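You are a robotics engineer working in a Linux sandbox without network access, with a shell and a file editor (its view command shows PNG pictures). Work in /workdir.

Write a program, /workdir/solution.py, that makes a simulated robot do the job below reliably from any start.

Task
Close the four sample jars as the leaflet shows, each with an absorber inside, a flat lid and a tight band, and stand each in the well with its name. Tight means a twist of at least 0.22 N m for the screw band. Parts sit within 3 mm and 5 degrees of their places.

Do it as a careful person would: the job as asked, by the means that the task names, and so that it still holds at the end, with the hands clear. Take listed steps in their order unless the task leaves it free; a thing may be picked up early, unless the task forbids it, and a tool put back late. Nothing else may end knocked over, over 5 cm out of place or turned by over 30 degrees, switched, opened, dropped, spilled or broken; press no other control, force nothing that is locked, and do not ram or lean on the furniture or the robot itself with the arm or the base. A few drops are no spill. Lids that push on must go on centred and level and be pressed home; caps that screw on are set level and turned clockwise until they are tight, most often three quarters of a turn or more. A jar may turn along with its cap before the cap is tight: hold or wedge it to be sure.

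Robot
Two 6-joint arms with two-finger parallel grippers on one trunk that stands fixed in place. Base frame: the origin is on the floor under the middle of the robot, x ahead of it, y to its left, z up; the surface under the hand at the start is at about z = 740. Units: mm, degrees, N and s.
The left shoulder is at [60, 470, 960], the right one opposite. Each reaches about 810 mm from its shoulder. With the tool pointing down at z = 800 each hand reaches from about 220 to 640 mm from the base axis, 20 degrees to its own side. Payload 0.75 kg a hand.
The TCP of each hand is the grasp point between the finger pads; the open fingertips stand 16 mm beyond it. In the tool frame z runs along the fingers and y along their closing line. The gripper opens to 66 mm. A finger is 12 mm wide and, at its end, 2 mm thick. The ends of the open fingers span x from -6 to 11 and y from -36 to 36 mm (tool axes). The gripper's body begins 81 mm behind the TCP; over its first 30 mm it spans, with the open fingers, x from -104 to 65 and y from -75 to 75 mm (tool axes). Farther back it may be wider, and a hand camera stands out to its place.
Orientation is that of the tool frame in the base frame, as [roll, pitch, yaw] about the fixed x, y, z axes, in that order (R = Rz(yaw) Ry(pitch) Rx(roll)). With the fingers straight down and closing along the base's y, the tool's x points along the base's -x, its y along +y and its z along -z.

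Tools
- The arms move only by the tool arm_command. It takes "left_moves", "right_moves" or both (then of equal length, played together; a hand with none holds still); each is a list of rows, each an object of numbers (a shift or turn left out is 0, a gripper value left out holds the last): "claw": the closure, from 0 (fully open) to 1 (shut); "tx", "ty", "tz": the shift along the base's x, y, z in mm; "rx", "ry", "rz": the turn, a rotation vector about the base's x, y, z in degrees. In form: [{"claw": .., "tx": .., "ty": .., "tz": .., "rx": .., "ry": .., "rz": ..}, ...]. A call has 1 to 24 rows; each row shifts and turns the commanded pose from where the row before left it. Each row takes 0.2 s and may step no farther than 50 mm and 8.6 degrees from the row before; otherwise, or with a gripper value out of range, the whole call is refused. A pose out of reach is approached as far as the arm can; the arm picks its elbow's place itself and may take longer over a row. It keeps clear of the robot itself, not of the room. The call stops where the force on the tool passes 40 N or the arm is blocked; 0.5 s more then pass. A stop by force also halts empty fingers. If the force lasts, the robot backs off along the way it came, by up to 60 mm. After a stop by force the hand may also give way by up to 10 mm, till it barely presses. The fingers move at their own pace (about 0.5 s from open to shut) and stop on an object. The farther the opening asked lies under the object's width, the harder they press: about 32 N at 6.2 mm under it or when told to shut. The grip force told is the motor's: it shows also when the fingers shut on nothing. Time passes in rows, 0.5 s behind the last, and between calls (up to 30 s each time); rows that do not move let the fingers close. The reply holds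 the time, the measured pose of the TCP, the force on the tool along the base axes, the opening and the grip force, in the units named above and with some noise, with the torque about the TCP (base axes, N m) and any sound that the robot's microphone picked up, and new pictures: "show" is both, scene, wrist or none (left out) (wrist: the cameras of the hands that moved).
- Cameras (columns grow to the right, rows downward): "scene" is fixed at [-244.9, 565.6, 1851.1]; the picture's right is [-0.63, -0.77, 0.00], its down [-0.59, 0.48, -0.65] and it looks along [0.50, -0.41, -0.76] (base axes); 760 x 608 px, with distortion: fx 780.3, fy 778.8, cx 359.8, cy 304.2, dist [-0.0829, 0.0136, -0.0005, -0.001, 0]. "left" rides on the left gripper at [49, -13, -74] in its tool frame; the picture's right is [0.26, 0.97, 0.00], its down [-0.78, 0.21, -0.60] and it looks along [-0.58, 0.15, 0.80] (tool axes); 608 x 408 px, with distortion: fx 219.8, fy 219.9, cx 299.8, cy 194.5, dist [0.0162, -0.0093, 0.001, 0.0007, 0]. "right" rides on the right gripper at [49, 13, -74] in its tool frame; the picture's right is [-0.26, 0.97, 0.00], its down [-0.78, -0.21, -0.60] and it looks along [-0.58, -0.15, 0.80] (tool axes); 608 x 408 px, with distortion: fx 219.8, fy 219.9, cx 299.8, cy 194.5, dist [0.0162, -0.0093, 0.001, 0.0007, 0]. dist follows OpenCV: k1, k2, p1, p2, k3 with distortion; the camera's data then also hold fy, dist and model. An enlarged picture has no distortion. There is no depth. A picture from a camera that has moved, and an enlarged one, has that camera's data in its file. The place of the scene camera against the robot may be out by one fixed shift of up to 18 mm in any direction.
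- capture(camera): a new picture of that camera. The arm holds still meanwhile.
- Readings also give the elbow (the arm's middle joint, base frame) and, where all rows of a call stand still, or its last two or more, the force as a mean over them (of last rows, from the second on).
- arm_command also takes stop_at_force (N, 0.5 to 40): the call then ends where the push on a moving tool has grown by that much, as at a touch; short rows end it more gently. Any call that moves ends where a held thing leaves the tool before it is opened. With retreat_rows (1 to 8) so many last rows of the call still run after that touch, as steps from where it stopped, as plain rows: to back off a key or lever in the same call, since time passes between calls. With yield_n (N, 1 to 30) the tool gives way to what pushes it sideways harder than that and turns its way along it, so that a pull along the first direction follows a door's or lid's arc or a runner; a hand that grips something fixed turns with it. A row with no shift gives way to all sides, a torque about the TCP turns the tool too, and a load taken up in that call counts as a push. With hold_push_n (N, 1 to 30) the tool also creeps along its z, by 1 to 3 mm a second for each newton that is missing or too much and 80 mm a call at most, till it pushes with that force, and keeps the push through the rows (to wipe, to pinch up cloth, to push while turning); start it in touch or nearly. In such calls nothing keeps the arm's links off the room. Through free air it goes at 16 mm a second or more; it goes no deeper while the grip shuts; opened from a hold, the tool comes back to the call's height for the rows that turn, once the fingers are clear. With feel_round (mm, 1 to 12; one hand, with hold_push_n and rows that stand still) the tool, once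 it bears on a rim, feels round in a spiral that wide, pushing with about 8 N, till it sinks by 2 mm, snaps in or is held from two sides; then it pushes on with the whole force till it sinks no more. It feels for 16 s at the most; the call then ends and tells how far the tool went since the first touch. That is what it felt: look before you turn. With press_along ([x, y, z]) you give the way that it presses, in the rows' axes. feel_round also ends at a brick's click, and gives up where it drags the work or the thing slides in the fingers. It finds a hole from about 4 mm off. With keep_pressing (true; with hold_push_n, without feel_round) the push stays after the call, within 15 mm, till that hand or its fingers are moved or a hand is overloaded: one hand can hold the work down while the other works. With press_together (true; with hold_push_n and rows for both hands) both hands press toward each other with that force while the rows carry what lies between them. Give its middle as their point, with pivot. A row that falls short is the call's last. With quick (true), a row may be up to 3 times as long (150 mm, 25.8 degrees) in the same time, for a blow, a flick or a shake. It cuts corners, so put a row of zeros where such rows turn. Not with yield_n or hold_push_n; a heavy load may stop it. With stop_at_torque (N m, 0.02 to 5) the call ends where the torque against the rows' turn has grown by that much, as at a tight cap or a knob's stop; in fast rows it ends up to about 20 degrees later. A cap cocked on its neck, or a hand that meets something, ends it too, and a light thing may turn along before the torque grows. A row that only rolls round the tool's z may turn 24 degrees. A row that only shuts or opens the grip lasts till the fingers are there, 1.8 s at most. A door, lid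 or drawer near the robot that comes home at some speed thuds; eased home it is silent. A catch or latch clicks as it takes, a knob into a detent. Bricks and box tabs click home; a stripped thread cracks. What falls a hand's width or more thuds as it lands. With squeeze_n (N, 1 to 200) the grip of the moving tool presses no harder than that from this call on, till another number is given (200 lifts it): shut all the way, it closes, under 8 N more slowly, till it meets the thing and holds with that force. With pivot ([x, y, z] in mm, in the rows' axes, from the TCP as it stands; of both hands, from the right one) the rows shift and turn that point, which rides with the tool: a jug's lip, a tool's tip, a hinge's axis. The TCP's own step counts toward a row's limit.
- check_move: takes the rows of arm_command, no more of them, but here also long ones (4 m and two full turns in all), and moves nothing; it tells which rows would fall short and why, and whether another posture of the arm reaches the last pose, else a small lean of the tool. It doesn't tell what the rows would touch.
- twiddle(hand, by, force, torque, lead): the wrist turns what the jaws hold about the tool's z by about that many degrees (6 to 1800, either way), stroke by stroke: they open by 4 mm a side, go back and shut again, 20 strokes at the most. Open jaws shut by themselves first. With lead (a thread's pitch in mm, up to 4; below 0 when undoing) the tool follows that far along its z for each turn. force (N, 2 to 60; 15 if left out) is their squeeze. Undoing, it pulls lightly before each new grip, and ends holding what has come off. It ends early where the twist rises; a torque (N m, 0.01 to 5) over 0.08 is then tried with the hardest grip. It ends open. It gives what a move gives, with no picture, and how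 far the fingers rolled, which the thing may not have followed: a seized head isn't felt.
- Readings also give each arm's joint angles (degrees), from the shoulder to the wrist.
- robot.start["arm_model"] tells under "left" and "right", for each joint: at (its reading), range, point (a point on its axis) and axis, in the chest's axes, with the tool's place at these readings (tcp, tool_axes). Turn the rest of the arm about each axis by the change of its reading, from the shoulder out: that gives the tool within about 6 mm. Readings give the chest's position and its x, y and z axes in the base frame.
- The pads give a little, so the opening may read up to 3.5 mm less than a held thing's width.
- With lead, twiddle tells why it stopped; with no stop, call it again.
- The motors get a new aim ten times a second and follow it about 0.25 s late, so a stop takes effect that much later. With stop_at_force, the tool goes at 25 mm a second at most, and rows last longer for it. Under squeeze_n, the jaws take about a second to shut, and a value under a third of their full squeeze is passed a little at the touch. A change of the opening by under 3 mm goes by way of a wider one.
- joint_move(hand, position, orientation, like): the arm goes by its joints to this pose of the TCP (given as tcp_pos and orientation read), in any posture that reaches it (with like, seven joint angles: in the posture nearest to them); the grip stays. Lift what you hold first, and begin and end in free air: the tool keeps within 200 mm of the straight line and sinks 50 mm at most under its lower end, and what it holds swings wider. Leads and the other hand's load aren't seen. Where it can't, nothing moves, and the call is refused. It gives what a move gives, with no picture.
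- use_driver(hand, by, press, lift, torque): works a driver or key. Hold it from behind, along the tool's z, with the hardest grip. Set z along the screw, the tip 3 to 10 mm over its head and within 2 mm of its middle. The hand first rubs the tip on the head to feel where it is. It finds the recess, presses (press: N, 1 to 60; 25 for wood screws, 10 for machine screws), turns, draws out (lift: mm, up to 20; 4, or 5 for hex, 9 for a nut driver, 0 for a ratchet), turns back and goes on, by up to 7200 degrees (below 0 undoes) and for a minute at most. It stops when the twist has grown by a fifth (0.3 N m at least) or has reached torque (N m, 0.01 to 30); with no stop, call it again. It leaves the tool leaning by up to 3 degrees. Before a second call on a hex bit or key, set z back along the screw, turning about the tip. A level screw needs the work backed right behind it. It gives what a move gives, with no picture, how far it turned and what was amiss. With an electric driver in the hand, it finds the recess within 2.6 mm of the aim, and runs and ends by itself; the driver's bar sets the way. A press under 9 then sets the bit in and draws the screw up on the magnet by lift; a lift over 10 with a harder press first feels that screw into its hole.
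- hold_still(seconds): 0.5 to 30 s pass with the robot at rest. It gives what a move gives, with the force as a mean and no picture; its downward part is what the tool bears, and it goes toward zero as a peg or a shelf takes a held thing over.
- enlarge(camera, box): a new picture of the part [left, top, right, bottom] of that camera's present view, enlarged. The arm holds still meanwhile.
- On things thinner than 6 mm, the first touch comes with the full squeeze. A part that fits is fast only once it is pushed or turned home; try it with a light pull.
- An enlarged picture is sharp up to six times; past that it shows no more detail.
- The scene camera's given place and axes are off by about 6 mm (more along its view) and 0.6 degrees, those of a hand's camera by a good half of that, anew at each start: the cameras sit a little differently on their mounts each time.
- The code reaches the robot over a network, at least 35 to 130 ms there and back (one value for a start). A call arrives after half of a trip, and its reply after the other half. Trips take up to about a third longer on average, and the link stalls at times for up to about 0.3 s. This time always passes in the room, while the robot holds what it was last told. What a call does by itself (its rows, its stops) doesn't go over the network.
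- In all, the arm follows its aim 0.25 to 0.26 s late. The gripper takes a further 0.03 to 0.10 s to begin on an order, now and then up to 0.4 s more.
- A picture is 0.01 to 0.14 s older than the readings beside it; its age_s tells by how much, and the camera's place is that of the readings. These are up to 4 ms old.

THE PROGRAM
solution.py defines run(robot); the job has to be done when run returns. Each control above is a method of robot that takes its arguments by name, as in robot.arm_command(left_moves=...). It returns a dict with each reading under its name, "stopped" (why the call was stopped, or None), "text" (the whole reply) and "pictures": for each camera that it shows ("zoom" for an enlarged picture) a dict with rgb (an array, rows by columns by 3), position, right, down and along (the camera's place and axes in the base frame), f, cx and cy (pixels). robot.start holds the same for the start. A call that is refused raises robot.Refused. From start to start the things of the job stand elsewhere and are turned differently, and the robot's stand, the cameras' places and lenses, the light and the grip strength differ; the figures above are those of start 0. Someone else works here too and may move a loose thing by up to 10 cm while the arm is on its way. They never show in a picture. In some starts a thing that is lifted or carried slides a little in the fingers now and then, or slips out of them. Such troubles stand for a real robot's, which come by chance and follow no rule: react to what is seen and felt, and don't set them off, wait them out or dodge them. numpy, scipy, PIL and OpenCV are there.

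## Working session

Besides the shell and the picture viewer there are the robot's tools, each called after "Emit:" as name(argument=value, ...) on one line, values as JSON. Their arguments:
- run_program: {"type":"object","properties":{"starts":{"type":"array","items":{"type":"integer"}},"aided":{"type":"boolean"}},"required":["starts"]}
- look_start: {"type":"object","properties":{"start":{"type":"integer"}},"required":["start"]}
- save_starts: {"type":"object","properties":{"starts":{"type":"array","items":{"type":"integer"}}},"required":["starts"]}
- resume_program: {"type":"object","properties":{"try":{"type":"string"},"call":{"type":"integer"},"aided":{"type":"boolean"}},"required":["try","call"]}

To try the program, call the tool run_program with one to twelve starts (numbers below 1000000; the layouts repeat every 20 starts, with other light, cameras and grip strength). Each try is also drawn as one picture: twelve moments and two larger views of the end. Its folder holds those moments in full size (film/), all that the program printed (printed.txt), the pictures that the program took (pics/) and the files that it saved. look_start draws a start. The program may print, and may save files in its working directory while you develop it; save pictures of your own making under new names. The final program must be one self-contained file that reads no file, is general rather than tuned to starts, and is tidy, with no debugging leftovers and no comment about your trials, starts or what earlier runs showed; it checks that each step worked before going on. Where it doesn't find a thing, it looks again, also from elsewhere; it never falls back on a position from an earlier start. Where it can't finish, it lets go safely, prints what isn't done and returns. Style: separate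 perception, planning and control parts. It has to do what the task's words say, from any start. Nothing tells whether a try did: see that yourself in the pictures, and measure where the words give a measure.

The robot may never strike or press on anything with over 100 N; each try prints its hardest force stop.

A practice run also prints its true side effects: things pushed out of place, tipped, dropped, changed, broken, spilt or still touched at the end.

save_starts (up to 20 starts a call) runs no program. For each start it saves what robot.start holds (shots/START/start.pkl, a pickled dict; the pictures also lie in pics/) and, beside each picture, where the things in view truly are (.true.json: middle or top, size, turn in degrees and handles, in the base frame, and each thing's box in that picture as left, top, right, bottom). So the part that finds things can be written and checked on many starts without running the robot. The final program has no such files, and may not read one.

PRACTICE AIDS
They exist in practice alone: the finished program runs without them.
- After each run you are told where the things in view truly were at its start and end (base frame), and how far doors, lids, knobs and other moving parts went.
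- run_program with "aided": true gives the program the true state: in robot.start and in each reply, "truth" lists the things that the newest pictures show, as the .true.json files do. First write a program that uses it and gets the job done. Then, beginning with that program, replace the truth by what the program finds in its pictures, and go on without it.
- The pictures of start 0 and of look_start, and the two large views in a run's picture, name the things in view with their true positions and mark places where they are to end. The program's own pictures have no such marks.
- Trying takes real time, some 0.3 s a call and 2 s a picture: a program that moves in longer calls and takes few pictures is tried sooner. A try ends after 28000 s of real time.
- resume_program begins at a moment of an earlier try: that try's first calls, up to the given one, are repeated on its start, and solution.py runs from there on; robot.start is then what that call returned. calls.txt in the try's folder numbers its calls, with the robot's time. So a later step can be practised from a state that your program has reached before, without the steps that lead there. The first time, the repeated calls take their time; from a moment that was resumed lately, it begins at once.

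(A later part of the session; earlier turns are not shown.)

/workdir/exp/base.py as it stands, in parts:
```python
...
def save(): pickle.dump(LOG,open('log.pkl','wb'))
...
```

```bash
cd /workdir && cat src/b_things.py src/f_scout.py
```

```text
# A jar's origin is the middle of its filling's top; a lid's or band's the middle of its top face;
# a sachet's lies behind the middle of its stripe, with x out of the printed face. z is up through the thing.
# For each kind: its radius, and how far it reaches below and above its origin.
EXTENT = {"jar": (28.0, 34.3, 23.7), "lid": (26.2, 4.6, 0.0), "band": (29.5, 14.0, 0.0), "sachet": (15.0, 22.0, 6.0)}
STRIPE_Z = 768.0
SEATED = {"jar": 18.3, "lid": 43.2, "band": 50.0}  # heights over a well's mouth; the band's before it is turned
# The heights at which things stand on the table or a board; their height and tilt on a board's edge.
STANDING = {"jar": (774.3, 789.3), "band": (753.7, 768.7), "lid": (768.3, 759.6, 744.6), "sachet": (STRIPE_Z,)}
LEANING = {"jar": (782.0, 25.0), "band": (763.0, 21.0)}
# Ways to come to rest beside the seat: so far aside, so much higher, and so tilted (the side it lies toward up).
ASKEW = {"jar": [(4, 0, 0), (4, 3, 7), (8, 7, 12)],
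         "lid": [(2, 0, 0), (5, 2, 7.3), (2, 1.8, 4.4), (9, 2, 8)],
         "band": [(2, 0, 0), (2, -3.5, 0), (-1.5, 3, 8), (-4, 3, 9), (2, 7, 0),
                  (-6, 3, 17), (-10, 0, 29), (-17.5, -3, 44)]}
JAR_PROFILE = [(25.2, 23.7), (28.0, 8.7), (28.0, -12.0), (28.0, -33.3)]  # radius and height
SUNK_PROFILE = [(25.2, 23.7), (28.0, 8.7), (28.0, -2.0), (28.0, -12.0), (28.0, -18.0)]  # down to a well's mouth
LID_PROFILE = [(26.15, 0.0), (26.15, -1.6)]
BAND_PROFILE = [(28.7, 0.0), (29.5, -13.7)]
FILLING_RADIUS, MOUTH_RADIUS, BAND_HOLE = 24.7, 22.0, 21.55
RIMS = {"jar": (), "lid": (26.15,), "band": (BAND_HOLE, 28.7)}  # the plainly seen circles on top of each
FILLING_TINT = {"tomato": (0.82, 0.35), "spinach": (-0.34, 0.63), "pumpkin": (0.36, 0.9), "beet": (0.72, -0.46)}
LID_EDGE_STEP = unit([-0.2, -0.5, -0.85])  # from a lid's face to its brown edge
BAND_TINT, WOOD_TINT, WHITE_TINT = (0.12, 0.37), (0.22, 0.35), (0.02, 0.05)


class Thing:
    """A jar, lid, band or sachet where it was seen. Only jars have a name."""

    def __init__(self, kind, T, name=None, quality=0.0):
        self.kind, self.pose, self.name, self.quality = kind, T, name, quality
        self.position, self.axis = T[:3, 3], T[:3, 2]
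        self.radius, self.below, self.above = EXTENT[kind]
        self.tilt = angle_between(self.axis, UP)
        self.top = self.position[2] + self.above + self.radius * np.sin(np.radians(self.tilt))

    def at(self, T):
        return Thing(self.kind, T, self.name, self.quality)

    def apart(self, point):
        return norm(self.position[:2] - point[:2])

    def hull(self):
        """Points round its foot and its top."""
        return apply(self.pose, [[x * self.radius, y * self.radius, z] for z in (-self.below, self.above)
                                 for x, y in circle_outline((0, 0, 0), 1.0, ANY, 12)[:, :2]])


def hide_thing(view, thing):
    """Mark what a thing covers in a picture as hidden; a band may be seen through."""
    if thing.kind != "band":
        return view.hide(thing.hull(), 1.5)
    section = np.array([[BAND_HOLE, 0, 0], [BAND_HOLE, 0, -3], [29.5, 0, 0], [29.5, 0, -14], [27, 0, -14]])
    for turn in range(0, 360, 12):
        view.hide(apply(thing.pose, np.vstack([section @ rot_z(turn + more).T for more in (0, 12)])), 0.8)


def ray_radius(outline, eye, z):
    """How far from the axis the lines of sight to an outline's points pass the height z."""
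    points = outline[:, :3]
    return np.linalg.norm((points + (eye - points) * (z - points[:, 2:]) / (eye[2] - points[:, 2:]))[:, :2], axis=1)


def silhouette(profile, eye):
    """The parts of a stack of circles that form its outer contour as seen from eye."""
    parts = []
    for radius, z in profile:
        circle = circle_outline((0, 0, z), radius, ANY, 90)
        parts.append(circle[np.all([ray_radius(circle, eye, h) > r + 0.15 for r, h in profile if h != z], 0)])
    return parts


def thing_outline(thing, view, sunk=False):
    """The edges that a round thing shows. sunk: it is a jar that stands in a well."""
    eye = apply(inv(thing.pose), view.camera[:3, 3])
    if thing.kind == "lid":
        side = silhouette(LID_PROFILE, eye)[1]
        face = circle_outline((0, 0, 0), LID_PROFILE[0][0], ANY, 90)
        face[face[:, 6:8] @ unit(eye[:2]) > 0.5, 9:] = LID_EDGE_STEP
        return np.vstack([face, side[::2]])
    if thing.kind == "band":
        return np.vstack([circle_outline((0, 0, 0), r, ANY, 90) for r in (BAND_HOLE, BAND_PROFILE[0][0])]
                         + silhouette(BAND_PROFILE, eye)[1:])
    red, blue = np.subtract(FILLING_TINT[thing.name], (0.12, 0.2)) * [1, -1]
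    filling = circle_outline((0, 0, 0), FILLING_RADIUS, unit((red + blue) / 3 - np.array([red, 0, blue])), 120)
    clear = (ray_radius(filling, eye, 23.7) < MOUTH_RADIUS) & (ray_radius(filling, eye, 13.0) < MOUTH_RADIUS + 0.5)
    return np.vstack((silhouette(SUNK_PROFILE, eye)[:-1] if sunk else silhouette(JAR_PROFILE, eye)) + [filling[clear]])


def fit_thing(view, guess, reach, shift, tilt, sunk=False):
    """A round thing moved from guess onto the picture; it may be shift mm and tilt degrees off."""
    thing, spread = guess, np.r_[np.broadcast_to(shift, 3), tilt, tilt, 0.01]
    for reach in (reach, max(1.0, reach / 3)):
        fit = fit_outline(view, thing_outline(thing, view, sunk), thing.pose, reach, spread, guess.pose)
        thing = thing.at(fit.pose)
    thing.quality = fit.count / max(fit.seen.sum(), 0.6 * len(fit.seen))
    return thing


def guess_at(view, spot, z, axis, depth):
    """A thing at height z, with this axis, that would be spotted where spot is: depth mm under its origin."""
    eye = view.camera[:3, 3]
    point = eye + (spot.position - eye) * (z - depth * axis[2] - eye[2]) / (spot.position[2] - eye[2])
    if spot.kind == "jar" and depth == 0:  # the neck hides the near side of the filling's top
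        sight = unit(eye - point)
        point = point + 9.0 * (sight / max(sight @ axis, 0.6) - axis)
    return spot.at(pose(point + depth * axis, rot_between(UP, axis)))


def fit_lying(view, spot, heights, depth=0.0):
    """Fit a spotted thing: level at one of these heights, or else leaning on a board's edge."""
    best = best_of(fit_thing(view, guess_at(view, spot, z, UP, depth), 3.0, (8, 8, 2), 0.3) for z in heights)
    if best.quality > 0.85 or spot.kind not in LEANING:
        return best
    z, tilt = LEANING[spot.kind]
    guesses = [guess_at(view, spot, z, rot(rot_z(turn) @ [tilt, 0, 0])[:, 2], depth) for turn in range(0, 360, 30)]
    leaning = best_of(fit_thing(view, guess, 3.5, (8, 8, 4), 5.0) for guess in guesses)
    if leaning.quality < 0.85:
        leaning = refit(view, leaning, (8, 8, 4), 5.0) or leaning
    return leaning if leaning.tilt > 12 and leaning.quality > best.quality + 0.03 else best


def level_instead(view, thing):
    """A thing that seems to lean where it has nothing to lean on: fitted level, unless that is much worse."""
    guesses = [thing.at(pose(np.r_[thing.position[:2], z])) for z in STANDING[thing.kind]]
    level = best_of(fit_thing(view, guess, reach, (8, 8, 2), 0.3) for guess in guesses for reach in (2.0, 4.0))
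    return level if level.quality > thing.quality - 0.17 else thing


def best_of(things):
    return max(things, key=lambda thing: thing.quality, default=None)


def like(colours, tint, within):
    """Where log colours have about this tint and are not black."""
    return (np.linalg.norm(chroma(colours) - tint, axis=-1) < within) & (colours.max(-1) > np.log(45))


def is_white(colours):
    return (colours[..., 0] - colours[..., 2] < 0.3) & like(colours, WHITE_TINT, 0.3) & (colours.min(-1) > np.log(80))


def is_brass(colours):
    """Where log colours are those of a band, in plain light or in glare."""
    glare = (colours[..., 1] > np.log(255)) & (chroma(colours)[..., 1] > 0.085)
    return glare | like(colours, BAND_TINT, 0.21)


def is_lid_white(colours):
    return like(colours, WHITE_TINT, 0.2)


def ring_kernel(inner, outer, cell):
    steps = np.arange(-int(outer / cell) - 1, int(outer / cell) + 2) * cell
    spots = steps[None] + 1j * steps[:, None]
    ring = (np.abs(spots) >= inner) & (np.abs(spots) <= outer)
    return (ring / ring.sum()).astype(np.float32), np.angle(spots)


def disc(radius, cell):
    return (ring_kernel(0, radius, cell)[0] > 0).astype(np.uint8)


def share(mask, inner, outer, cell):
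    """For each cell of a map, the share of a ring round it that lies in mask."""
    return cv2.filter2D(mask.astype(np.float32), -1, ring_kernel(inner, outer, cell)[0], borderType=cv2.BORDER_CONSTANT)


def edge_field(colours, seen, faint):
    """The edges of a picture as complex numbers of size up to 1, whose angle is twice that of the gradient."""
    channels = np.dstack([colours.mean(2), 2 * chroma(colours)])
    field = ((cv2.Sobel(channels, -1, 1, 0) + 1j * cv2.Sobel(channels, -1, 0, 1)) ** 2).sum(2)
    field *= cv2.erode(seen.astype(np.uint8), np.ones((3, 3))) / (np.abs(field) + faint ** 2)
    return field.real.astype(np.float32), field.imag.astype(np.float32)


def roundness(colours, seen, radius, cell):
    """For each cell of a map, how much of a circle round it runs along an edge."""
    ring, angle = ring_kernel(radius - 1.2, radius + 1.2, cell)
    return sum(cv2.filter2D(part, -1, ring * wave(2 * angle), borderType=cv2.BORDER_CONSTANT)
               for part, wave in zip(edge_field(colours, seen, 0.15 * cell), (np.cos, np.sin)))


def peaks(score, points, least, most):
    """The points of a map where score peaks above least, best first."""
    found, score = [], score.copy()
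    while len(found) < most and score.max() > least:
        found.append(points.reshape(-1, 3)[score.argmax()])
        score[np.linalg.norm(points - found[-1], axis=2) < 30] = 0
    return found


def map_around(view, centre, radius):
    """A level map for things within radius of centre: cell, points, colours, seen, and where to look."""
    cell = 1.5 if radius > 100 else 1.0
    points, colours, seen = view.ground(centre, radius + 32, cell)
    return cell, points, colours, seen, np.linalg.norm(points - centre, axis=2) < radius


def spot_jars(view, centre, radius, gaps=6.2):
    """Rough places of the jars near centre, from the colour of their fillings. gaps: mm of glass edges to bridge."""
    cell, points, colours, seen, near = map_around(view, centre, radius + 10)
    found = []
    for name, tint in FILLING_TINT.items():
        mask = (like(colours, tint, 0.27) & seen).astype(np.uint8)
        mask = cv2.morphologyEx(mask, cv2.MORPH_CLOSE, disc(gaps / 2, cell))
        mask = cv2.morphologyEx(mask, cv2.MORPH_OPEN, disc(9, cell))
        score = share(mask, 0, 25, cell) * near * mask
        if score.max() > 0.3:
            patches = cv2.connectedComponents(mask)[1]
            found.append(Thing("jar", pose(points[patches == patches.flat[score.argmax()]].mean(0)), name, score.max()))
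    return found


def find_jars(view, centre, radius):
    found = []
    for gaps, depth in ((0.0, 0.0), (6.2, 13.0), (6.2, 6.0)):  # by the filling's top, else by all of it
        sure = {jar.name for jar in found if jar.quality > 0.85}
        spots = [spot for spot in spot_jars(view, centre, radius, gaps) if spot.name not in sure]
        found += [fit_lying(view, spot, STANDING["jar"], depth) for spot in spots]
    found = [best_of(jar for jar in found if jar.name == name) for name in WELLS]
    return [jar for jar in found if jar and jar.quality > 0.68]


def tinted(view, thing, radius, test):
    """What share of a thing's top, at this radius, passes a test of its colour."""
    pixels = view.project(apply(thing.pose, circle_outline((0, 0, 0), radius, ANY, 24)[:, :3]))
    pixels = pixels[view.shows(pixels)]
    return test(view.sample(view.log, pixels[None])).mean() if len(pixels) else 0.0


def looks_right(view, thing):
    """Whether a fitted round thing has the colour of its kind."""
    if thing.kind == "jar":
        return filling_map(view, thing, 23.0)[0].sum() > 150 / 0.5 ** 2
    if thing.kind == "lid":
        return tinted(view, thing, 22.5, is_lid_white) > 0.6
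    return tinted(view, thing, 25.2, is_brass) > (0.12 if thing.quality > 0.9 else 0.6)  # glare may bleach most of it


def find_lids(view, centre, radius, heights=STANDING["lid"]):
    cell, points, colours, seen, near = map_around(view, centre, radius)
    score = roundness(colours, seen, 26.0, cell) * share(is_lid_white(colours), 0, 20, cell) * near
    found = [fit_lying(view, Thing("lid", pose(point)), heights) for point in peaks(score, points, 0.25, 6)]
    return [lid for lid in found if lid.quality > 0.7 and looks_right(view, lid)]


def find_bands(view, centre, radius):
    found, close, heights = [], radius < 100, STANDING["band"]
    for z in (centre[2], *heights) if close else centre[2:]:  # from close by, the height changes a ring's size
        cell, points, colours, seen, near = map_around(view, np.r_[centre[:2], z], radius)
        score = roundness(colours, seen, 21.6, cell) + roundness(colours, seen, 28.75, cell)
        score *= np.minimum(share(is_brass(colours), 23, 27, cell) / (0.25 if close else 0.6), 1) * near
        for point in peaks(score, points, 0.45 if close else 0.22, 6):
            if all(band.apart(point) > 20 or band.quality < 0.85 for band in found):
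                found.append(fit_lying(view, Thing("band", pose(point)), heights))
    found = [band for band in found if band.quality > 0.62 and looks_right(view, band)]
    return [band for band in found if band is best_of(other for other in found if other.apart(band.position) < 20)]


def blobs(mask, points):
    """Each patch of a map's mask as its middle, its long direction, its length and its width."""
    count, labels, stats, _ = cv2.connectedComponentsWithStats(mask.astype(np.uint8))
    for label in range(1, count):
        if stats[label, cv2.CC_STAT_AREA] >= 10:
            patch = points[labels == label]
            spread, axes = np.linalg.eigh(np.cov(patch[:, :2].T))
            yield patch.mean(0), np.r_[axes[:, 1], 0], *np.sqrt(12 * np.abs(spread[::-1]))


def sachet_at(middle, along, behind=0.0):
    """An upright sachet, so many mm behind a line; its printed face is to the robot."""
    facing = cross(UP, along) * np.sign(along[1])
    return Thing("sachet", pose(middle - behind * facing, rot_z(azimuth(facing))), quality=0.8)


def spot_sachets(view, centre, radius):
    """Rough places of the sachets near centre, from the dark marks that they make on their board."""
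    cell, points, colours, seen, near = map_around(view, centre, radius)
    light = colours.mean(2)
    dark = cv2.morphologyEx(light, cv2.MORPH_BLACKHAT, np.ones((int(15 / cell),) * 2)) > 0.3
    dark &= (share(is_white(colours) & seen, 20, 26, cell) > 0.6) & seen & near
    return [sachet_at(middle, along) for middle, along, length, width in blobs(dark, points)
            if 20 < length < 42 and width < 18]


def find_sachets(view, centre, radius):
    """Upright sachets near centre, by the red stripe on their white face."""
< truncated lines 290-364 >
...cale(T[:3, 3]))
    steps = np.arange(-int(radius / 3), int(radius / 3) + 1) * 3.0
    shifts, found = np.array([(x, y, 0) for x in steps for y in steps if norm((x, y)) <= radius]), []
    for turn in range(-24, 25, 3):
        turned = T @ pose(R=rot_z(turn))
        points = apply(turned, outline[::2, :3]) + shifts[:, None]
        pixels = view.project(points)
        along = view.project(points + outline[::2, 3:6] @ turned[:3, :3].T) - pixels
        edges = view.sample(field, pixels) @ [1, 1j] * np.exp(-2j * np.angle(along @ [1, 1j]))
        score = -(edges.real * view.shows(pixels)).sum(1)
        found.append((score.max(), shifted(turned, shifts[score.argmax()])))
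    return [guess for _, guess in sorted(found, key=lambda f: -f[0])[:4]]


def refit_loaded(view, holder, tops, radius):
    """The holder's top (a Fit) within radius of where it stood with these things topping its wells, or None."""
    def fit_from(guess, reach):
        outline = loaded_outline(view, guess, [top.at(guess @ inv(holder) @ top.pose) for top in tops])
        return fit_outline(view, outline, guess, reach, [8, 8, 2, 0.4, 0.4, 4])

    fit = max((fit_from(holder, reach) for reach in (3.0, 7.0)), key=lambda fit: fit.count)
    if fit.support > 0.72 and fit.count > 60:
        return fit
    guesses = likely_poses(view, loaded_outline(view, holder, tops), holder, radius)
    fit = max([fit] + [fit_from(guess, 3.0) for guess in guesses], key=lambda fit: fit.count)
    return fit if fit.count > 60 and fit.support > max(0.55, 0.8 - fit.count / 1000) else None


def filling_map(view, jar, radius):
    """Where the middle of a jar's filling shows its own colour, and where another, in cells of 0.5 mm."""
    points, colours, seen = view.ground(jar.position + 4 * UP, radius, 0.5)
    middle = seen & (np.linalg.norm(points[..., :2] - jar.position[:2], axis=2) < radius)
    own = like(colours, FILLING_TINT[jar.name], 0.33)
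    return middle & own, middle & ~own


def covered_filling(view, jar):
    """The area of a jar's filling, in mm2, that something hides."""
    return filling_map(view, jar, 19.0)[1].sum() * 0.5 ** 2


# ============================================================================= job

HAND_FOR = {"jar": "left", "sachet": "left", "lid": "right", "band": "right"}
UNDER = {"sachet": "jar", "lid": "jar", "band": "lid"}
SURVEY = {"left": [(310, 90), (600, 110), (600, 410), (440, 410), (290, 410)],
          "right": [(290, -290), (440, -110), (600, -290), (440, -340)]}


def need(option, trouble):
    """The choice of a (cost, choice) pair, if there is a usable one."""
    if not np.isfinite(option[0]):
        raise Setback(trouble)
    return option[1]


class Scout:
    """Knows where things are, and takes the hands' cameras to look."""

    def __init__(self, robot):
        self.arms = {hand: Arm(robot, hand, Body(robot.start, hand)) for hand in HANDS}
        self.bodies = {hand: arm.body for hand, arm in self.arms.items()}
        self.table, self.holder = Table(), None
        self.loose, self.stacks = [], {name: {} for name in WELLS}
        self.gone = []  # things that were taken away, or proved not to be there; their places may deceive again
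        self.active = None  # the hand at work
        self.retry = 0  # how often the present step has failed; each time things are seen from elsewhere

    @property
    def clock(self):
        return max(arm.reply["t"] for arm in self.arms.values())

    def relief(self, leave_out=(), holder=True):
        """The heights of all, bar the things that stand at these points."""
        things = self.loose + [thing for stack in self.stacks.values() for thing in stack.values()]
        things = [thing for thing in things if all(thing.apart(point) > 10 for point in leave_out)]
        return Relief(self.table, self.holder if holder else None, things)

    def use(self, hand):
        """That arm, with the other one out of its way."""
        if self.active not in (None, hand):
            self.rest(self.active)
        self.active = hand
        return self.arms[hand]

    def rest(self, hand):
        arm = self.arms[hand]
        arm.travel(pose(arm.chain.shoulder * [0, 1, 0] + [330, 0, 1000], tool_axes(0)), self.relief())

    def look(self, arm, target, half=None, distance=180.0, lean=0.0, turn=0.0):
        relief, heading = self.relief(), bearing(arm.body, target) + turn
        T = need(plan_view(arm.body, relief, target, distance, lean, heading, arm.held), "no place to look from")
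        arm.travel(T, relief)
        return arm.past_load(arm.look(target, half))

    def can_see(self, arm, target, lean, turn):
        """Whether this hand has a place for a close look at target."""
        return np.isfinite(plan_view(arm.body, self.relief(), target, 180.0, lean, bearing(arm.body, target) + turn)[0])

    def nearest_hand(self, thing):
        """The hand that handles things of this kind, unless this one is far from it."""
        usual = HAND_FOR[thing.kind]
        return min(HANDS, key=lambda hand: thing.apart(self.arms[hand].chain.shoulder) - 200 * (hand == usual))

    def calibrate(self):
        calibration = Calibration(self.bodies)
        for hand, arm in self.arms.items():
            self.rest(hand)
            for _ in range(4):
                view = arm.look(apply(arm.pose, [0, 0, TIP_Z]), 45.0)
                view.free[:] = 1
                tips = find_fingertips(view, arm.pose, arm.width)
                if tips is not None:
                    calibration.add_fingertips(hand, view, tips)
                    break
                arm.move(arm.pose @ pose((0, 0, 10), rot_z(25)))
        calibration.solve()
        near, yaws = self.search_holder(4.0).position, range(0, 360, 6)
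        for hand in HANDS:
            arm, tilt = self.use(hand), 4.0
            for T in calibration_views(arm.body, np.r_[near[:2], HOLDER_Z], 6):
                arm.travel(T, self.relief())
                view = arm.look()
                fit = find_holder(view, near, 20 * tilt, yaws, tilt) or find_holder(view, near, 130.0, tilt=4.0)
                if fit:
                    calibration.add_holder(hand, arm.q, view, fit, norm((fit.position - near)[:2]) > 10 * tilt)
                    calibration.solve()
                    self.holder, tilt = calibration.holder(), 2.0
                    near, yaws = self.holder[:3, 3], calibration.places[-1][2] + np.array([-8, 0, 8])
            if sum(sighting[0] == hand for sighting in calibration.sightings) < 4:
                raise Setback(f"the {hand} camera saw too little of the holder")

    def search_holder(self, tilt):
        arm = self.use("left")
        for x, y in ((480, 70), (400, 70), (540, 0), (540, 170)):
            target = np.array([x, y, HOLDER_Z])
            fit = find_holder(self.look(arm, target, distance=340.0), target, 140.0, tilt=tilt)
            if fit:
                return fit
        raise Setback("the holder is not to be seen")

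    def refit_holder(self, view, radius):
        """Bring the holder's place up to date from a picture that should show it within radius."""
        tops = [max(stack.values(), key=lambda thing: thing.top) for stack in self.stacks.values() if stack]
        fit = refit_loaded(view, self.holder, tops, radius)
        if fit:
            z = np.clip(fit.position[2], HOLDER_Z - 1.5, HOLDER_Z + 2.0)
            self.set_holder(pose(np.r_[fit.position[:2], z], rot_z(azimuth(fit.pose[:3, 0]))))
        return fit

    def glance(self, arm):
        """Bring the holder's place up to date from where the hand is."""
        return self.refit_holder(arm.past_load(arm.look()), 10.0)

    def set_holder(self, holder):
        for stack in self.stacks.values():
            stack.update({kind: thing.at(holder @ inv(self.holder) @ thing.pose) for kind, thing in stack.items()})
        self.holder = holder

    def look_at_holder(self, arm):
        for turn, radius in ((0, 40.0), (40, 70.0), (-40, 120.0)):
            view = self.look(arm, self.holder[:3, 3], distance=210 + radius, turn=turn)
            if self.refit_holder(view, radius):
                return view
        raise Setback("the holder is not where it was")

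    def look_in(self, arm, name, lean, turn=0.0):
        return self.look(arm, well(self.holder, name) + 34 * UP, 55.0, 170.0, lean, turn)

    def examine(self, arm, name, kinds, turns=(0, 45, -45)):
        """What tops a well, as this hand sees it: a thing of the first of these kinds that is there, or None."""
        stack = self.stacks[name]
        for turn in turns:
            view = self.look_in(arm, name, 15 if "band" in kinds or turns[0] else 0, turn)
            self.glance(arm)
            for rank, kind in enumerate(kinds):
                thing = find_seated(view, kind, well(self.holder, name), name)
                if thing:
                    self.stacks[name] = {under: stack[under] for under in stack if under not in kinds[:rank]}
                    self.stacks[name][kind] = thing
                    return thing
            if turn == 0:
                self.look_at_holder(arm)

    def seat(self, name, kind):
        """Where a thing of this kind belongs, going by what it comes to lie on."""
        under = self.stacks[name].get(UNDER.get(kind))
        mouth = well(self.holder, name)
        return np.r_[(under.position if under else mouth)[:2], mouth[2] + SEATED.get(kind, 0.0)]

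    def sits_well(self, name, thing, kind, tilt=2.8):
        """Whether what tops a well is of this kind and lies at its height, level within tilt."""
        highest = self.seat(name, kind)[2] + 3
        return bool(thing and thing.kind == kind and thing.tilt < tilt and thing.position[2] < highest)

    def note(self, thing, sure):
        """Enter a loose thing in the list, in place of an earlier or worse sighting of it."""
        same = [old for old in self.loose if old.kind == thing.kind and old.name == thing.name
                and (thing.name or old.apart(thing.position) < 25)]
        if sure or all(old.quality < thing.quality or old.apart(thing.position) > 35 for old in same):
            self.loose = [old for old in self.loose if old not in same] + [thing]

    def forget(self, thing):
        self.loose = [old for old in self.loose if old is not thing]
        self.gone.append(thing)

    def may_be(self, thing):
        """Whether a loose thing can be what and where it seems to be."""
        rivals = {"jar": (), "sachet": ("jar", "lid", "band"), "lid": ("jar", "band"), "band": ("jar",)}[thing.kind]
        others = [old for old in self.loose if old.kind in rivals
                  and (old.kind == "jar" or old.quality > (0.85 if thing.kind == "sachet" else thing.quality - 0.1))]
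        others += [jar for stack in self.stacks.values() for jar in stack.values()]
        cell = self.table.cells(thing.position)
        return (self.table.heights[cell] < BOARD_Z + 15 and all(old.apart(thing.position) > 40 for old in others)
                and not self.table.hull(holder_corners(self.holder))[cell]
                and not (thing.kind == "jar" and self.stacks[thing.name])
                and (thing.kind != "sachet" or self.table.boards[cell]))

    def take_in(self, view, radius=300.0):
        """Note all loose things that a wide picture shows."""
        x, y = view.camera[:2, 3] + (40, 0)
        found = spot_jars(view, np.array([x, y, 781.0]), radius)
        found += find_bands(view, np.array([x, y, 762.0]), radius)
        found += find_lids(view, np.array([x, y, 768.3]), radius, STANDING["lid"][:1])
        found += [mark.at(shifted(mark.pose, 8 * UP)) for mark in spot_sachets(view, np.array([x, y, 760.0]), radius)]
        for thing in found:
            if self.may_be(thing):
                suspect = any(old.kind == thing.kind and old.apart(thing.position) < 20 for old in self.gone)
                if suspect and thing.quality < 0.85:
                    thing.quality /= 2
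                self.note(thing, False)
        self.loose = [thing for thing in self.loose if thing.kind != "sachet" or self.may_be(thing)]

    def survey(self, hands=HANDS, shift=(0, 0)):
        views = []
        for hand in hands:
            arm = self.use(hand)
            for point in SURVEY[hand]:
                target, side = np.r_[np.add(point, shift), 750.0], np.sign(arm.chain.shoulder[1])
                views.append(self.look(arm, target, distance=340.0, turn=-15 * side - bearing(arm.body, target)))
        if not self.table.boards.any():
            for view in views:
                self.table.add(view)
            self.table.read(self.holder)
        for view in views:
            self.take_in(view)

    def known(self, kind, name=None):
        return [thing for thing in self.loose if thing.kind == kind and thing.name == name]

    def inspect(self, arm, thing):
        """A close look at a loose thing. If it is not there, the neighbourhood is looked over instead."""
        lean = {"jar": 0, "lid": 0, "band": 15, "sachet": 20}[thing.kind]
        facing = wrap(azimuth(-thing.pose[:3, 0]) - bearing(arm.body, thing.position)) if thing.kind == "sachet" else 0
        sides = [(0, 0), (30, 0), (-30, 0)] if thing.kind == "sachet" else [(0, 0), (30, -12), (-30, -20), (0, -28)]
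        seen = None
        for turn, more in np.roll(sides, -self.retry, 0)[:3]:
            if not self.can_see(arm, thing.position, lean + more, facing + turn):
                continue
            view = self.look(arm, thing.position, 60.0, lean=lean + more, turn=facing + turn)
            found = find_near(view, thing.kind, thing.position, 30.0, thing.name)
            if found and found.tilt > 12 and not self.table.near_edge(found.position):
                found = level_instead(view, found)
            seen = best_of(filter(None, [seen, found]))
            if seen and seen.quality >= 0.8:
                break
        if seen:
            self.loose = [old for old in self.loose if old is not thing]
            self.note(seen, True)
        else:
            self.forget(thing)
            self.take_in(self.look(arm, thing.position, distance=320.0))
            self.loose = [old for old in self.loose if old.kind != thing.kind or old.apart(thing.position) > 20]
        return seen

    def verify_around(self, arm, thing):
        """A close look at the poorly seen lids and bands beside a thing; what does not bear that look is forgotten."""
        doubtful = [old for old in self.loose if old.kind in ("lid", "band") and old.quality < 0.85]
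        for other in [old for old in doubtful if old is not thing and old.apart(thing.position) < 100]:
            seen = find_near(self.look(arm, other.position, 60.0, lean=10), other.kind, other.position, 30.0)
            self.forget(other)
            if seen and seen.quality > 0.75 and seen.apart(thing.position) > 0.9 * (seen.radius + thing.radius):
                self.note(seen, True)
```

```bash
cd /workdir && python - <<'E'
from PIL import Image, ImageDraw
names="462_right 464_zoom 467_zoom 472_zoom 506_right 508_zoom 509_right 511_zoom 512_right 514_zoom 515_right 517_zoom 521_zoom 527_zoom 528_right 530_zoom 533_zoom 538_zoom 539_right 541_zoom 545_zoom 550_zoom 551_right 555_zoom 560_zoom 592_right 594_zoom 595_right 597_right 649_zoom".split()
W=Image.new('RGB',(6*320,5*260))
for i,n in enumerate(names):
    im=Image.open(f'runs/045_start218/pics/{n}.png').convert('RGB'); im.thumbnail((320,260))
    ImageDraw.Draw(im).text((3,3),n,fill=(255,0,0))
    W.paste(im,(i%6*320,i//6*260))
W.save('tmp/m218.png')
E
cat runs/045_start218/pics/521_zoom.json; sed -n '286,345p' src/b_things.py
```

```text
{"position": [442.0, -349.1, 848.2], "right": [-0.4963, 0.8637, 0.0878], "down": [0.4987, 0.2009, 0.8432], "along": [0.7106, 0.4623, -0.5305], "f": 501.0, "cx": 306.1, "cy": 335.2, "age_s": 0.031}

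def find_sachets(view, centre, radius):
    """Upright sachets near centre, by the red stripe on their white face."""
    points, colours, seen = view.ground(np.r_[centre[:2], STRIPE_Z], radius + 14, 0.4)
    red = cv2.morphologyEx(((chroma(colours)[..., 0] > 0.4) & seen).astype(np.uint8), cv2.MORPH_OPEN, np.ones((2, 2)))
    return [sachet_at(middle, along, 3.0) for middle, along, length, width in blobs(red, points)
            if 18 < length < 27 and width < 7]


FINDERS = {"jar": find_jars, "sachet": find_sachets, "lid": find_lids, "band": find_bands}


def find_near(view, kind, point, radius, name=None):
    """The thing of this kind and name that is nearest to point, within radius, or None."""
    found = FINDERS[kind](view, np.r_[point[:2], np.mean(STANDING[kind][:2])], radius)
    found = [thing for thing in found if thing.name == name and thing.apart(point) < radius]
    return min(found, key=lambda thing: thing.apart(point), default=None)


def refit(view, thing, shift, tilt):
    """A thing fitted anew where it is expected, or None if it is not there."""
    if thing.kind == "sachet":
        return find_near(view, "sachet", thing.position, 10.0)
    seen = fit_thing(view, thing, 1.5, shift, tilt)
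    if seen.quality < 0.85:
        guesses = [thing.at(shifted(thing.pose, rot_z(turn) @ [3.0, 0, 0])) for turn in range(0, 360, 60)]
        seen = best_of([seen] + [fit_thing(view, guess, 2.5, shift, tilt) for guess in guesses])
    return seen if seen.quality > 0.6 else None


def find_held(view, tool, held):
    """A held round thing in the tool frame, or None. It may have slid, or swung about the closing line."""
    seen = refit(view, held.at(tool @ held.pose), 3.0, 3.0)
    if seen is None or seen.quality < 0.8:
        pads = pose([PAD_X, 0, 12])
        guesses = [held.at(shifted(tool @ pads @ pose(R=rot([0, swing, 0])) @ inv(pads) @ held.pose, -slide * UP))
                   for slide in range(0, 21 if held.kind == "jar" else 9, 4) for swing in (-24, -12, 0, 12, 24)]
        moved = refit(view, best_of(fit_thing(view, guess, 3.0, 3.0, 5.0) for guess in guesses), 3.0, 5.0)
        seen = moved if seen is None or (moved and moved.quality > seen.quality + 0.06) else seen
    return seen and seen.at(inv(tool) @ seen.pose)


def find_seated(view, kind, mouth, name):
    """The jar in a well, or the lid or band on that jar, even if it lies askew; None if there is none."""
    sunk = kind == "jar"
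    level = Thing(kind, pose(mouth + SEATED[kind] * UP), name if sunk else None)
    good, least, lowest = {"jar": (0.7, 0.5, -3.0), "lid": (0.96, 0.8, -3.0), "band": (0.93, 0.62, -7.0)}[kind]

    def fits(aside, up, tilt):
        shift = (3, 3, 0.05 if sunk and not tilt else 2 + bool(aside))
        guesses = [pose(level.position + rot_z(turn) @ [aside, 0, up], rot(rot_z(turn) @ [0, -tilt, 0]))
                   for turn in range(0, 360, 30 if tilt else 60 if aside else 360)]
        return [fit_thing(view, level.at(T), 2.5, shift, 0.3 * (not sunk) + 0.05 + tilt / 6, sunk) for T in guesses]

    best = best_of(fits(0, 0, 0) + (fits(1.5, 0, 0) if sunk else []))
    for aside, up, tilt in ASKEW[kind]:
        if best.quality < good:
            other = best_of(fits(aside, up, tilt))
            best = other if other.quality > best.quality + (0 if not tilt else 0.12 if sunk else 0.03) else best
```

View /workdir/tmp/m218.png

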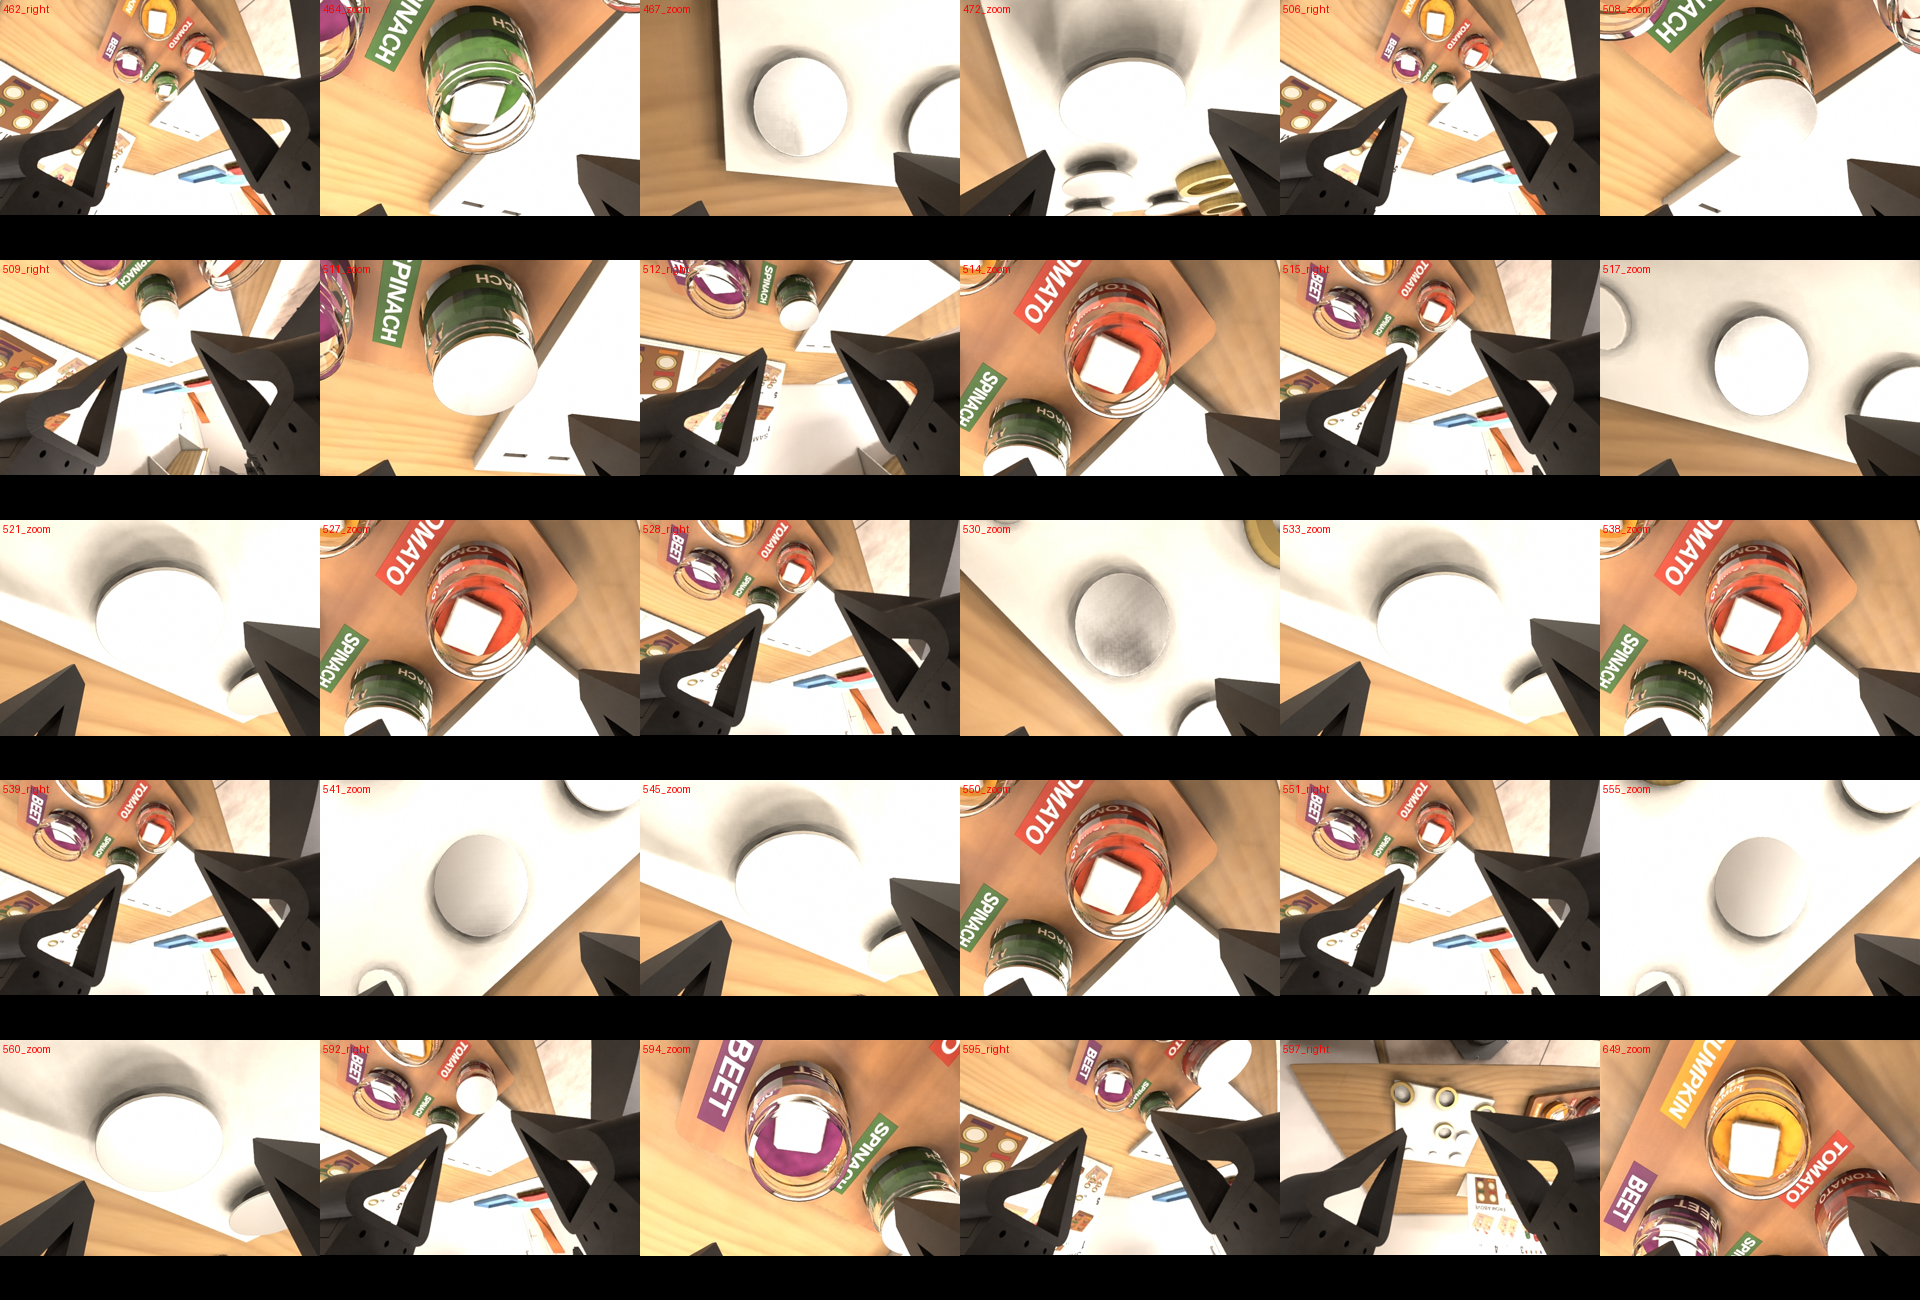

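```bash
cd /workdir && cp -r src src_045 && cat src/b_perception.py | sed -n '1,175p'; sed -n '345,352p' src/b_things.py; cat tmp/lib.py | head -40
```

```text
# ====================================================================== perception

TABLE_Z, BOARD_Z, HOLDER_Z, PLATFORM_Z = 740.0, 755.0, 766.0, 830.0
HOLDER_SIZE = (180.0, 190.0, 26.0)
WELL_RADIUS = 28.85
WELLS = {"tomato": (-46.0, 52.0), "spinach": (46.0, 52.0), "pumpkin": (-46.0, -36.0), "beet": (46.0, -36.0)}
LABEL_SIZE, LABEL_BELOW = (56.0, 16.0), 41.5
# The step in log red, green and blue from the holder's wood to each label.
LABEL_STEP = {"tomato": (0.15, -0.65, -0.35), "spinach": (-0.8, -0.1, -0.25),
              "pumpkin": (0.25, 0.15, -0.4), "beet": (-0.55, -0.8, 0.1)}
TIP_Z, PAD_X = 16.0, 3.5  # the fingertips' ends and the pads' middle, in the tool frame
LIGHTER, ANY = unit([1, 1, 1]), np.zeros(3)  # colour steps across an edge


class View:
    """A picture and its camera. Points to project are given in the base frame."""

    def __init__(self, picture, camera=None):
        self.rgb = np.asarray(picture["rgb"])
        self.size = np.array(self.rgb.shape[1::-1])
        self.focal = np.array([picture["f"], picture.get("fy", picture["f"])])
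        self.centre = np.array([picture["cx"], picture["cy"]])
        self.dist = np.array(picture.get("dist", np.zeros(5)), float)
        self.camera = stated_camera(picture) if camera is None else camera
        self.log = np.log(cv2.GaussianBlur(self.rgb.astype(np.float32), (0, 0), 0.7) + 10)
        self.free = np.ones(self.rgb.shape[:2], np.uint8)

    def local(self, points):
        return apply(inv(self.camera), points)

    def project(self, points):
        p = self.local(points)
        depth = np.maximum(p[..., 2], 1e-3)
        x, y = p[..., 0] / depth, p[..., 1] / depth
        if self.dist.any():
            k1, k2, p1, p2, k3 = self.dist
            r2 = np.minimum(x * x + y * y, 3.2)
            gain = 1 + r2 * (k1 + r2 * (k2 + r2 * k3))
            x, y = (x * gain + 2 * p1 * x * y + p2 * (r2 + 2 * x * x),
                    y * gain + 2 * p2 * x * y + p1 * (r2 + 2 * y * y))
        return np.clip(np.stack([x, y], -1) * self.focal + self.centre, -1e4, 1e4)

    def scale(self, point):
        """Pixels per mm at a point."""
        return self.focal[0] / max(self.local(point)[2], 10.0)

    def sample(self, image, pixels):
        pixels = pixels.astype(np.float32)
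        return cv2.remap(image, pixels[..., 0], pixels[..., 1], cv2.INTER_LINEAR, borderMode=cv2.BORDER_REPLICATE)

    def shows(self, pixels):
        """Which pixels lie in the picture and clear of the fingers."""
        inside = ((pixels > 2) & (pixels < self.size - 3)).all(-1)
        at = np.clip(np.rint(pixels).astype(int), 0, self.size - 1)
        return inside & (self.free[at[..., 1], at[..., 0]] > 0)

    def hide(self, points, margin=0.0):
        """Mark the convex hull of these points, and margin mm around it, as hidden."""
        hull = cv2.convexHull(np.rint(self.project(points)).astype(np.int32))
        cv2.fillConvexPoly(self.free, hull, 0)
        if margin:
            cv2.polylines(self.free, [hull], True, 0, int(2 * margin * self.scale(np.mean(points, 0))) + 1)

    def ground(self, centre, half, cell):
        """The level plane through centre as a map: its points, their log colours, and which are seen."""
        steps = np.arange(-int(half / cell), int(half / cell) + 1) * cell
        points = np.stack(np.broadcast_arrays(centre[0] + steps[None], centre[1] + steps[:, None], centre[2]), -1)
        pixels = self.project(points)
        blur = np.clip(0.4 * cell * self.focal[0] / norm(centre - self.camera[:3, 3]), 0.3, 4.0)
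        colours = self.sample(cv2.GaussianBlur(self.log, (0, 0), blur), pixels)
        return points, colours, self.shows(pixels) & (self.local(points)[..., 2] > 10)


def stated_camera(picture):
    return pose(picture["position"], orthonormal(np.transpose([picture[k] for k in ("right", "down", "along")])))


def chroma(colours):
    """Red against green and green against blue, from log colours."""
    return np.stack([colours[..., 0] - colours[..., 1], colours[..., 1] - colours[..., 2]], -1)


# An outline is an array with a row for each of its points: the point, the direction of the
# edge there, the direction out of the shape, and the colour step expected on the way out.

def line_outline(a, b, out, step, gap=3.0):
    a, b = np.asarray(a, float), np.asarray(b, float)
    return np.array([np.r_[a + f * (b - a), unit(b - a), out, step]
                     for f in np.linspace(0, 1, max(2, int(norm(b - a) / gap)))])


def circle_outline(centre, radius, step, count=60):
    angles = np.arange(count) * 2 * np.pi / count
    out = np.c_[np.cos(angles), np.sin(angles), 0 * angles]
    return np.c_[np.asarray(centre) + radius * out, np.cross(UP, out), out, np.tile(step, (count, 1))]


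def box_outline(centre, size, step, gap=3.0, corner=1.5):
    sides = []
    for out in np.array([[1.0, 0, 0], [-1, 0, 0], [0, 1, 0], [0, -1, 0]]):
        along = np.cross(UP, out)
        middle = np.asarray(centre) + out * (np.abs(out[:2]) @ size[:2]) / 2
        half = along * (np.abs(along[:2]) @ size[:2] / 2 - corner)
        sides.append(line_outline(middle - half, middle + half, out, step, gap))
    return np.vstack(sides)


def holder_outline():
    parts = [box_outline((0, 0, 0), HOLDER_SIZE, ANY, gap=5.0, corner=10.0)]
    for name, (x, y) in WELLS.items():
        parts.append(circle_outline((x, y, 0), WELL_RADIUS, LIGHTER))
        parts.append(box_outline((x, y - LABEL_BELOW, 0), LABEL_SIZE, -unit(LABEL_STEP[name])))
    return np.vstack(parts)


def finger_outline(width):
    """The edges of both fingertips that the hand's camera sees against the room, in the tool frame."""
    parts = []
    for side in (-1, 1):
        def at(x, y, z):
            return np.array([x, side * (width / 2 + y), z])
        parts += [line_outline(at(0.0, 0, TIP_Z), at(7.7, 0, TIP_Z), UP, LIGHTER, 0.5),
                  line_outline(at(-2.4, 0.4, 14.5), at(-9.2, 2.2, -5), (-1, 0, 0), LIGHTER, 1.0),
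                  line_outline(at(8.7, 2.7, 14.5), at(12.7, 10.8, -5), (1, side, 0), LIGHTER, 1.0)]
    return np.vstack(parts)


def finger_hulls(width):
    """Corner points round each finger, in the tool frame."""
    blade = [[-2, 0, 16.5], [9.5, 0, 16.5], [8.5, 2.1, 16.5],
             [-20, 0, -40], [22, 0, -40], [21, 26, -40], [-20, 26, -40]]
    root = [[x, y, z] for x in (-20, 23) for y in (0, 45) for z in (-38, -60)]
    return [(np.add(corners, [0, width / 2, 0])) * [1, side, 1] for side in (-1, 1) for corners in (blade, root)]


HOLDER_OUTLINE = holder_outline()


class Fit:
    """An outline laid on a picture: its pose, and how well the picture bears it out."""

    def __init__(self, T, information, seen, good):
        self.pose, self.information, self.seen, self.good = T, information, seen, good
        self.position, self.axis = T[:3, 3], T[:3, 2]
        self.count = int(good.sum())
        self.support = good.sum() / max(seen.sum(), 1)


def find_edges(view, outline, T, reach):
    """Look across the outline, reach pixels each way, for the edge that each point belongs to."""
    points = apply(T, outline[:, :3])
    pixels = view.project(points)
    along = view.project(points + 0.1 * outline[:, 3:6] @ T[:3, :3].T) - pixels
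    along /= np.linalg.norm(along, axis=1, keepdims=True) + 1e-9
    across = along[:, ::-1] * [1, -1]
    outward = view.project(points + 0.1 * outline[:, 6:9] @ T[:3, :3].T) - pixels
    across *= np.where((outward * across).sum(1, keepdims=True) < 0, -1, 1)
    pitch = max(0.7, reach / 14)
    offsets = np.arange(-int(reach / pitch) - 3, int(reach / pitch) + 4) * pitch
    line = pixels[:, None] + offsets[None, :, None] * across[:, None]
    profile = sum(view.sample(view.log, line + side * along[:, None]) for side in (-1.5, 0, 1.5)) / 3
    change, expected = profile[:, 2:] - profile[:, :-2], outline[:, None, 9:]
    score = np.where(expected.any(2), (change * expected).sum(2), np.linalg.norm(change, axis=2))
    before, here, after, offsets = score[:, :-2], score[:, 1:-1], score[:, 2:], offsets[2:-2]
    peaks = np.where((here >= before) & (here >= after) & view.shows(line[:, 2:-2]), here, 0)
    best = np.arange(len(points)), np.argmax(np.minimum(peaks, 0.3 + 0.2 * peaks)
                                             * np.exp(-0.7 * (offsets / reach) ** 2), 1)
    bend = np.minimum(before[best] - 2 * here[best] + after[best], -1e-6)
    offset = offsets[best[1]] + pitch * np.clip(0.5 * (before[best] - after[best]) / bend, -0.5, 0.5)
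    seen = view.shows(pixels) & (view.local(points)[:, 2] > 10)
    return pixels + offset[:, None] * across, across, np.clip((peaks[best] - 0.03) / 0.1, 0, 1) * seen, seen


            best = other if other.quality > best.quality + (0 if not tilt else 0.12 if sunk else 0.03) else best
    found = best.quality > least and best.position[2] - level.position[2] > lowest and looks_right(view, best)
    return best if found else None


def loaded_outline(view, holder, tops):
    """What shows of the holder's outline with these things topping its wells, and their own rims."""
    eye, clear, rims = apply(inv(holder), view.camera[:3, 3]), np.ones(len(HOLDER_OUTLINE), bool), []
import pickle,glob,sys,time,json
sys.path.insert(0,'/workdir/tmp')
for f in sorted(glob.glob('/workdir/src/[a-z]_*.py')): exec(compile(open(f).read(),f,'exec'))
from sheet import sheet
np.set_printoptions(precision=2,suppress=True,linewidth=200)
def load(run):
    P=pickle.load(open(sorted(glob.glob(f'/workdir/runs/{run}*/pics.pkl'),key=len)[0],'rb'))
    for p in P:
        if np.ndim(p['pic']['rgb'])<3: p['pic']['rgb']=cv2.imdecode(p['pic']['rgb'],1)
        v=p['view']=View(p['pic'],p['camera'])
        if p.get('tool') is not None:
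            for hull in finger_hulls(p['width']): v.hide(apply(p['tool'],hull),1.0)
    return P
def draw(v,items,scale=1,base=None):
    im=cv2.resize(v.rgb,None,fx=scale,fy=scale,interpolation=cv2.INTER_CUBIC) if base is None else base
    for pts,col in items:
        for p in (v.project(pts)+.5)*scale-.5: cv2.circle(im,(int(round(p[0])),int(round(p[1]))),1,col if not isinstance(col,int) else (255,0,255),-1)
    return im
def drawfit(v,outline,f,scale=1,base=None):
    pts=apply(f.pose,outline[:,:3]); return draw(v,[(pts[f.good],(0,255,255)),(pts[~f.good&f.seen],(255,0,0))],scale,base)
```

```bash
cd /workdir && python - <<'E'
from PIL import Image, ImageDraw
names="597_right 599_right 601_right 603_right 605_right 607_right 609_right 612_right 626_right".split()
W=Image.new('RGB',(3*608,3*408))
for i,n in enumerate(names):
    im=Image.open(f'runs/045_start218/pics/{n}.png').convert('RGB')
    ImageDraw.Draw(im).text((3,3),n,fill=(255,0,0))
    W.paste(im,(i%3*608,i//3*408))
W.save('tmp/m218b.png')
E
ls runs/045_start203/pics/*.png | sed 's/.*\///' | sort -n | awk -F_ '$1>850' | tr '\n' ' '
```

```text
867_zoom.png 868_right.png 871_zoom.png 872_zoom.png 881_zoom.png 882_right.png 884_zoom.png 885_right.png 887_zoom.png 889_zoom.png 892_zoom.png 915_zoom.png 916_right.png 920_zoom.png 929_zoom.png 930_right.png 932_zoom.png 935_zoom.png 956_zoom.png 957_right.png 961_zoom.png 968_zoom.png 969_right.png 972_zoom.png 975_zoom.png 994_zoom.png 995_right.png 999_zoom.png 1006_zoom.png 1007_right.png 1010_zoom.png 1014_zoom.png 1035_zoom.png 1036_right.png 1039_zoom.png 1040_zoom.png 1056_zoom.png 1057_right.png 1060_left.png 1062_zoom.png 1063_left.png 1067_zoom.png 1092_zoom.png 1114_zoom.png 1139_zoom.png 1164_zoom.png 1188_zoom.png 1191_zoom.png 1192_left.png 1197_zoom.png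 1219_zoom.png 1239_zoom.png 1270_zoom.png 1298_zoom.png 1301_zoom.png 1302_left.png 1307_zoom.png 1331_zoom.png 1352_zoom.png 1381_zoom.png 1403_zoom.png 1423_zoom.png 1426_zoom.png 1427_left.png 1432_zoom.png 1460_zoom.png 1481_zoom.png 1504_zoom.png 1530_zoom.png 1554_zoom.png 1557_left.png 1566_left.png 1576_left.png 1585_left.png 
```

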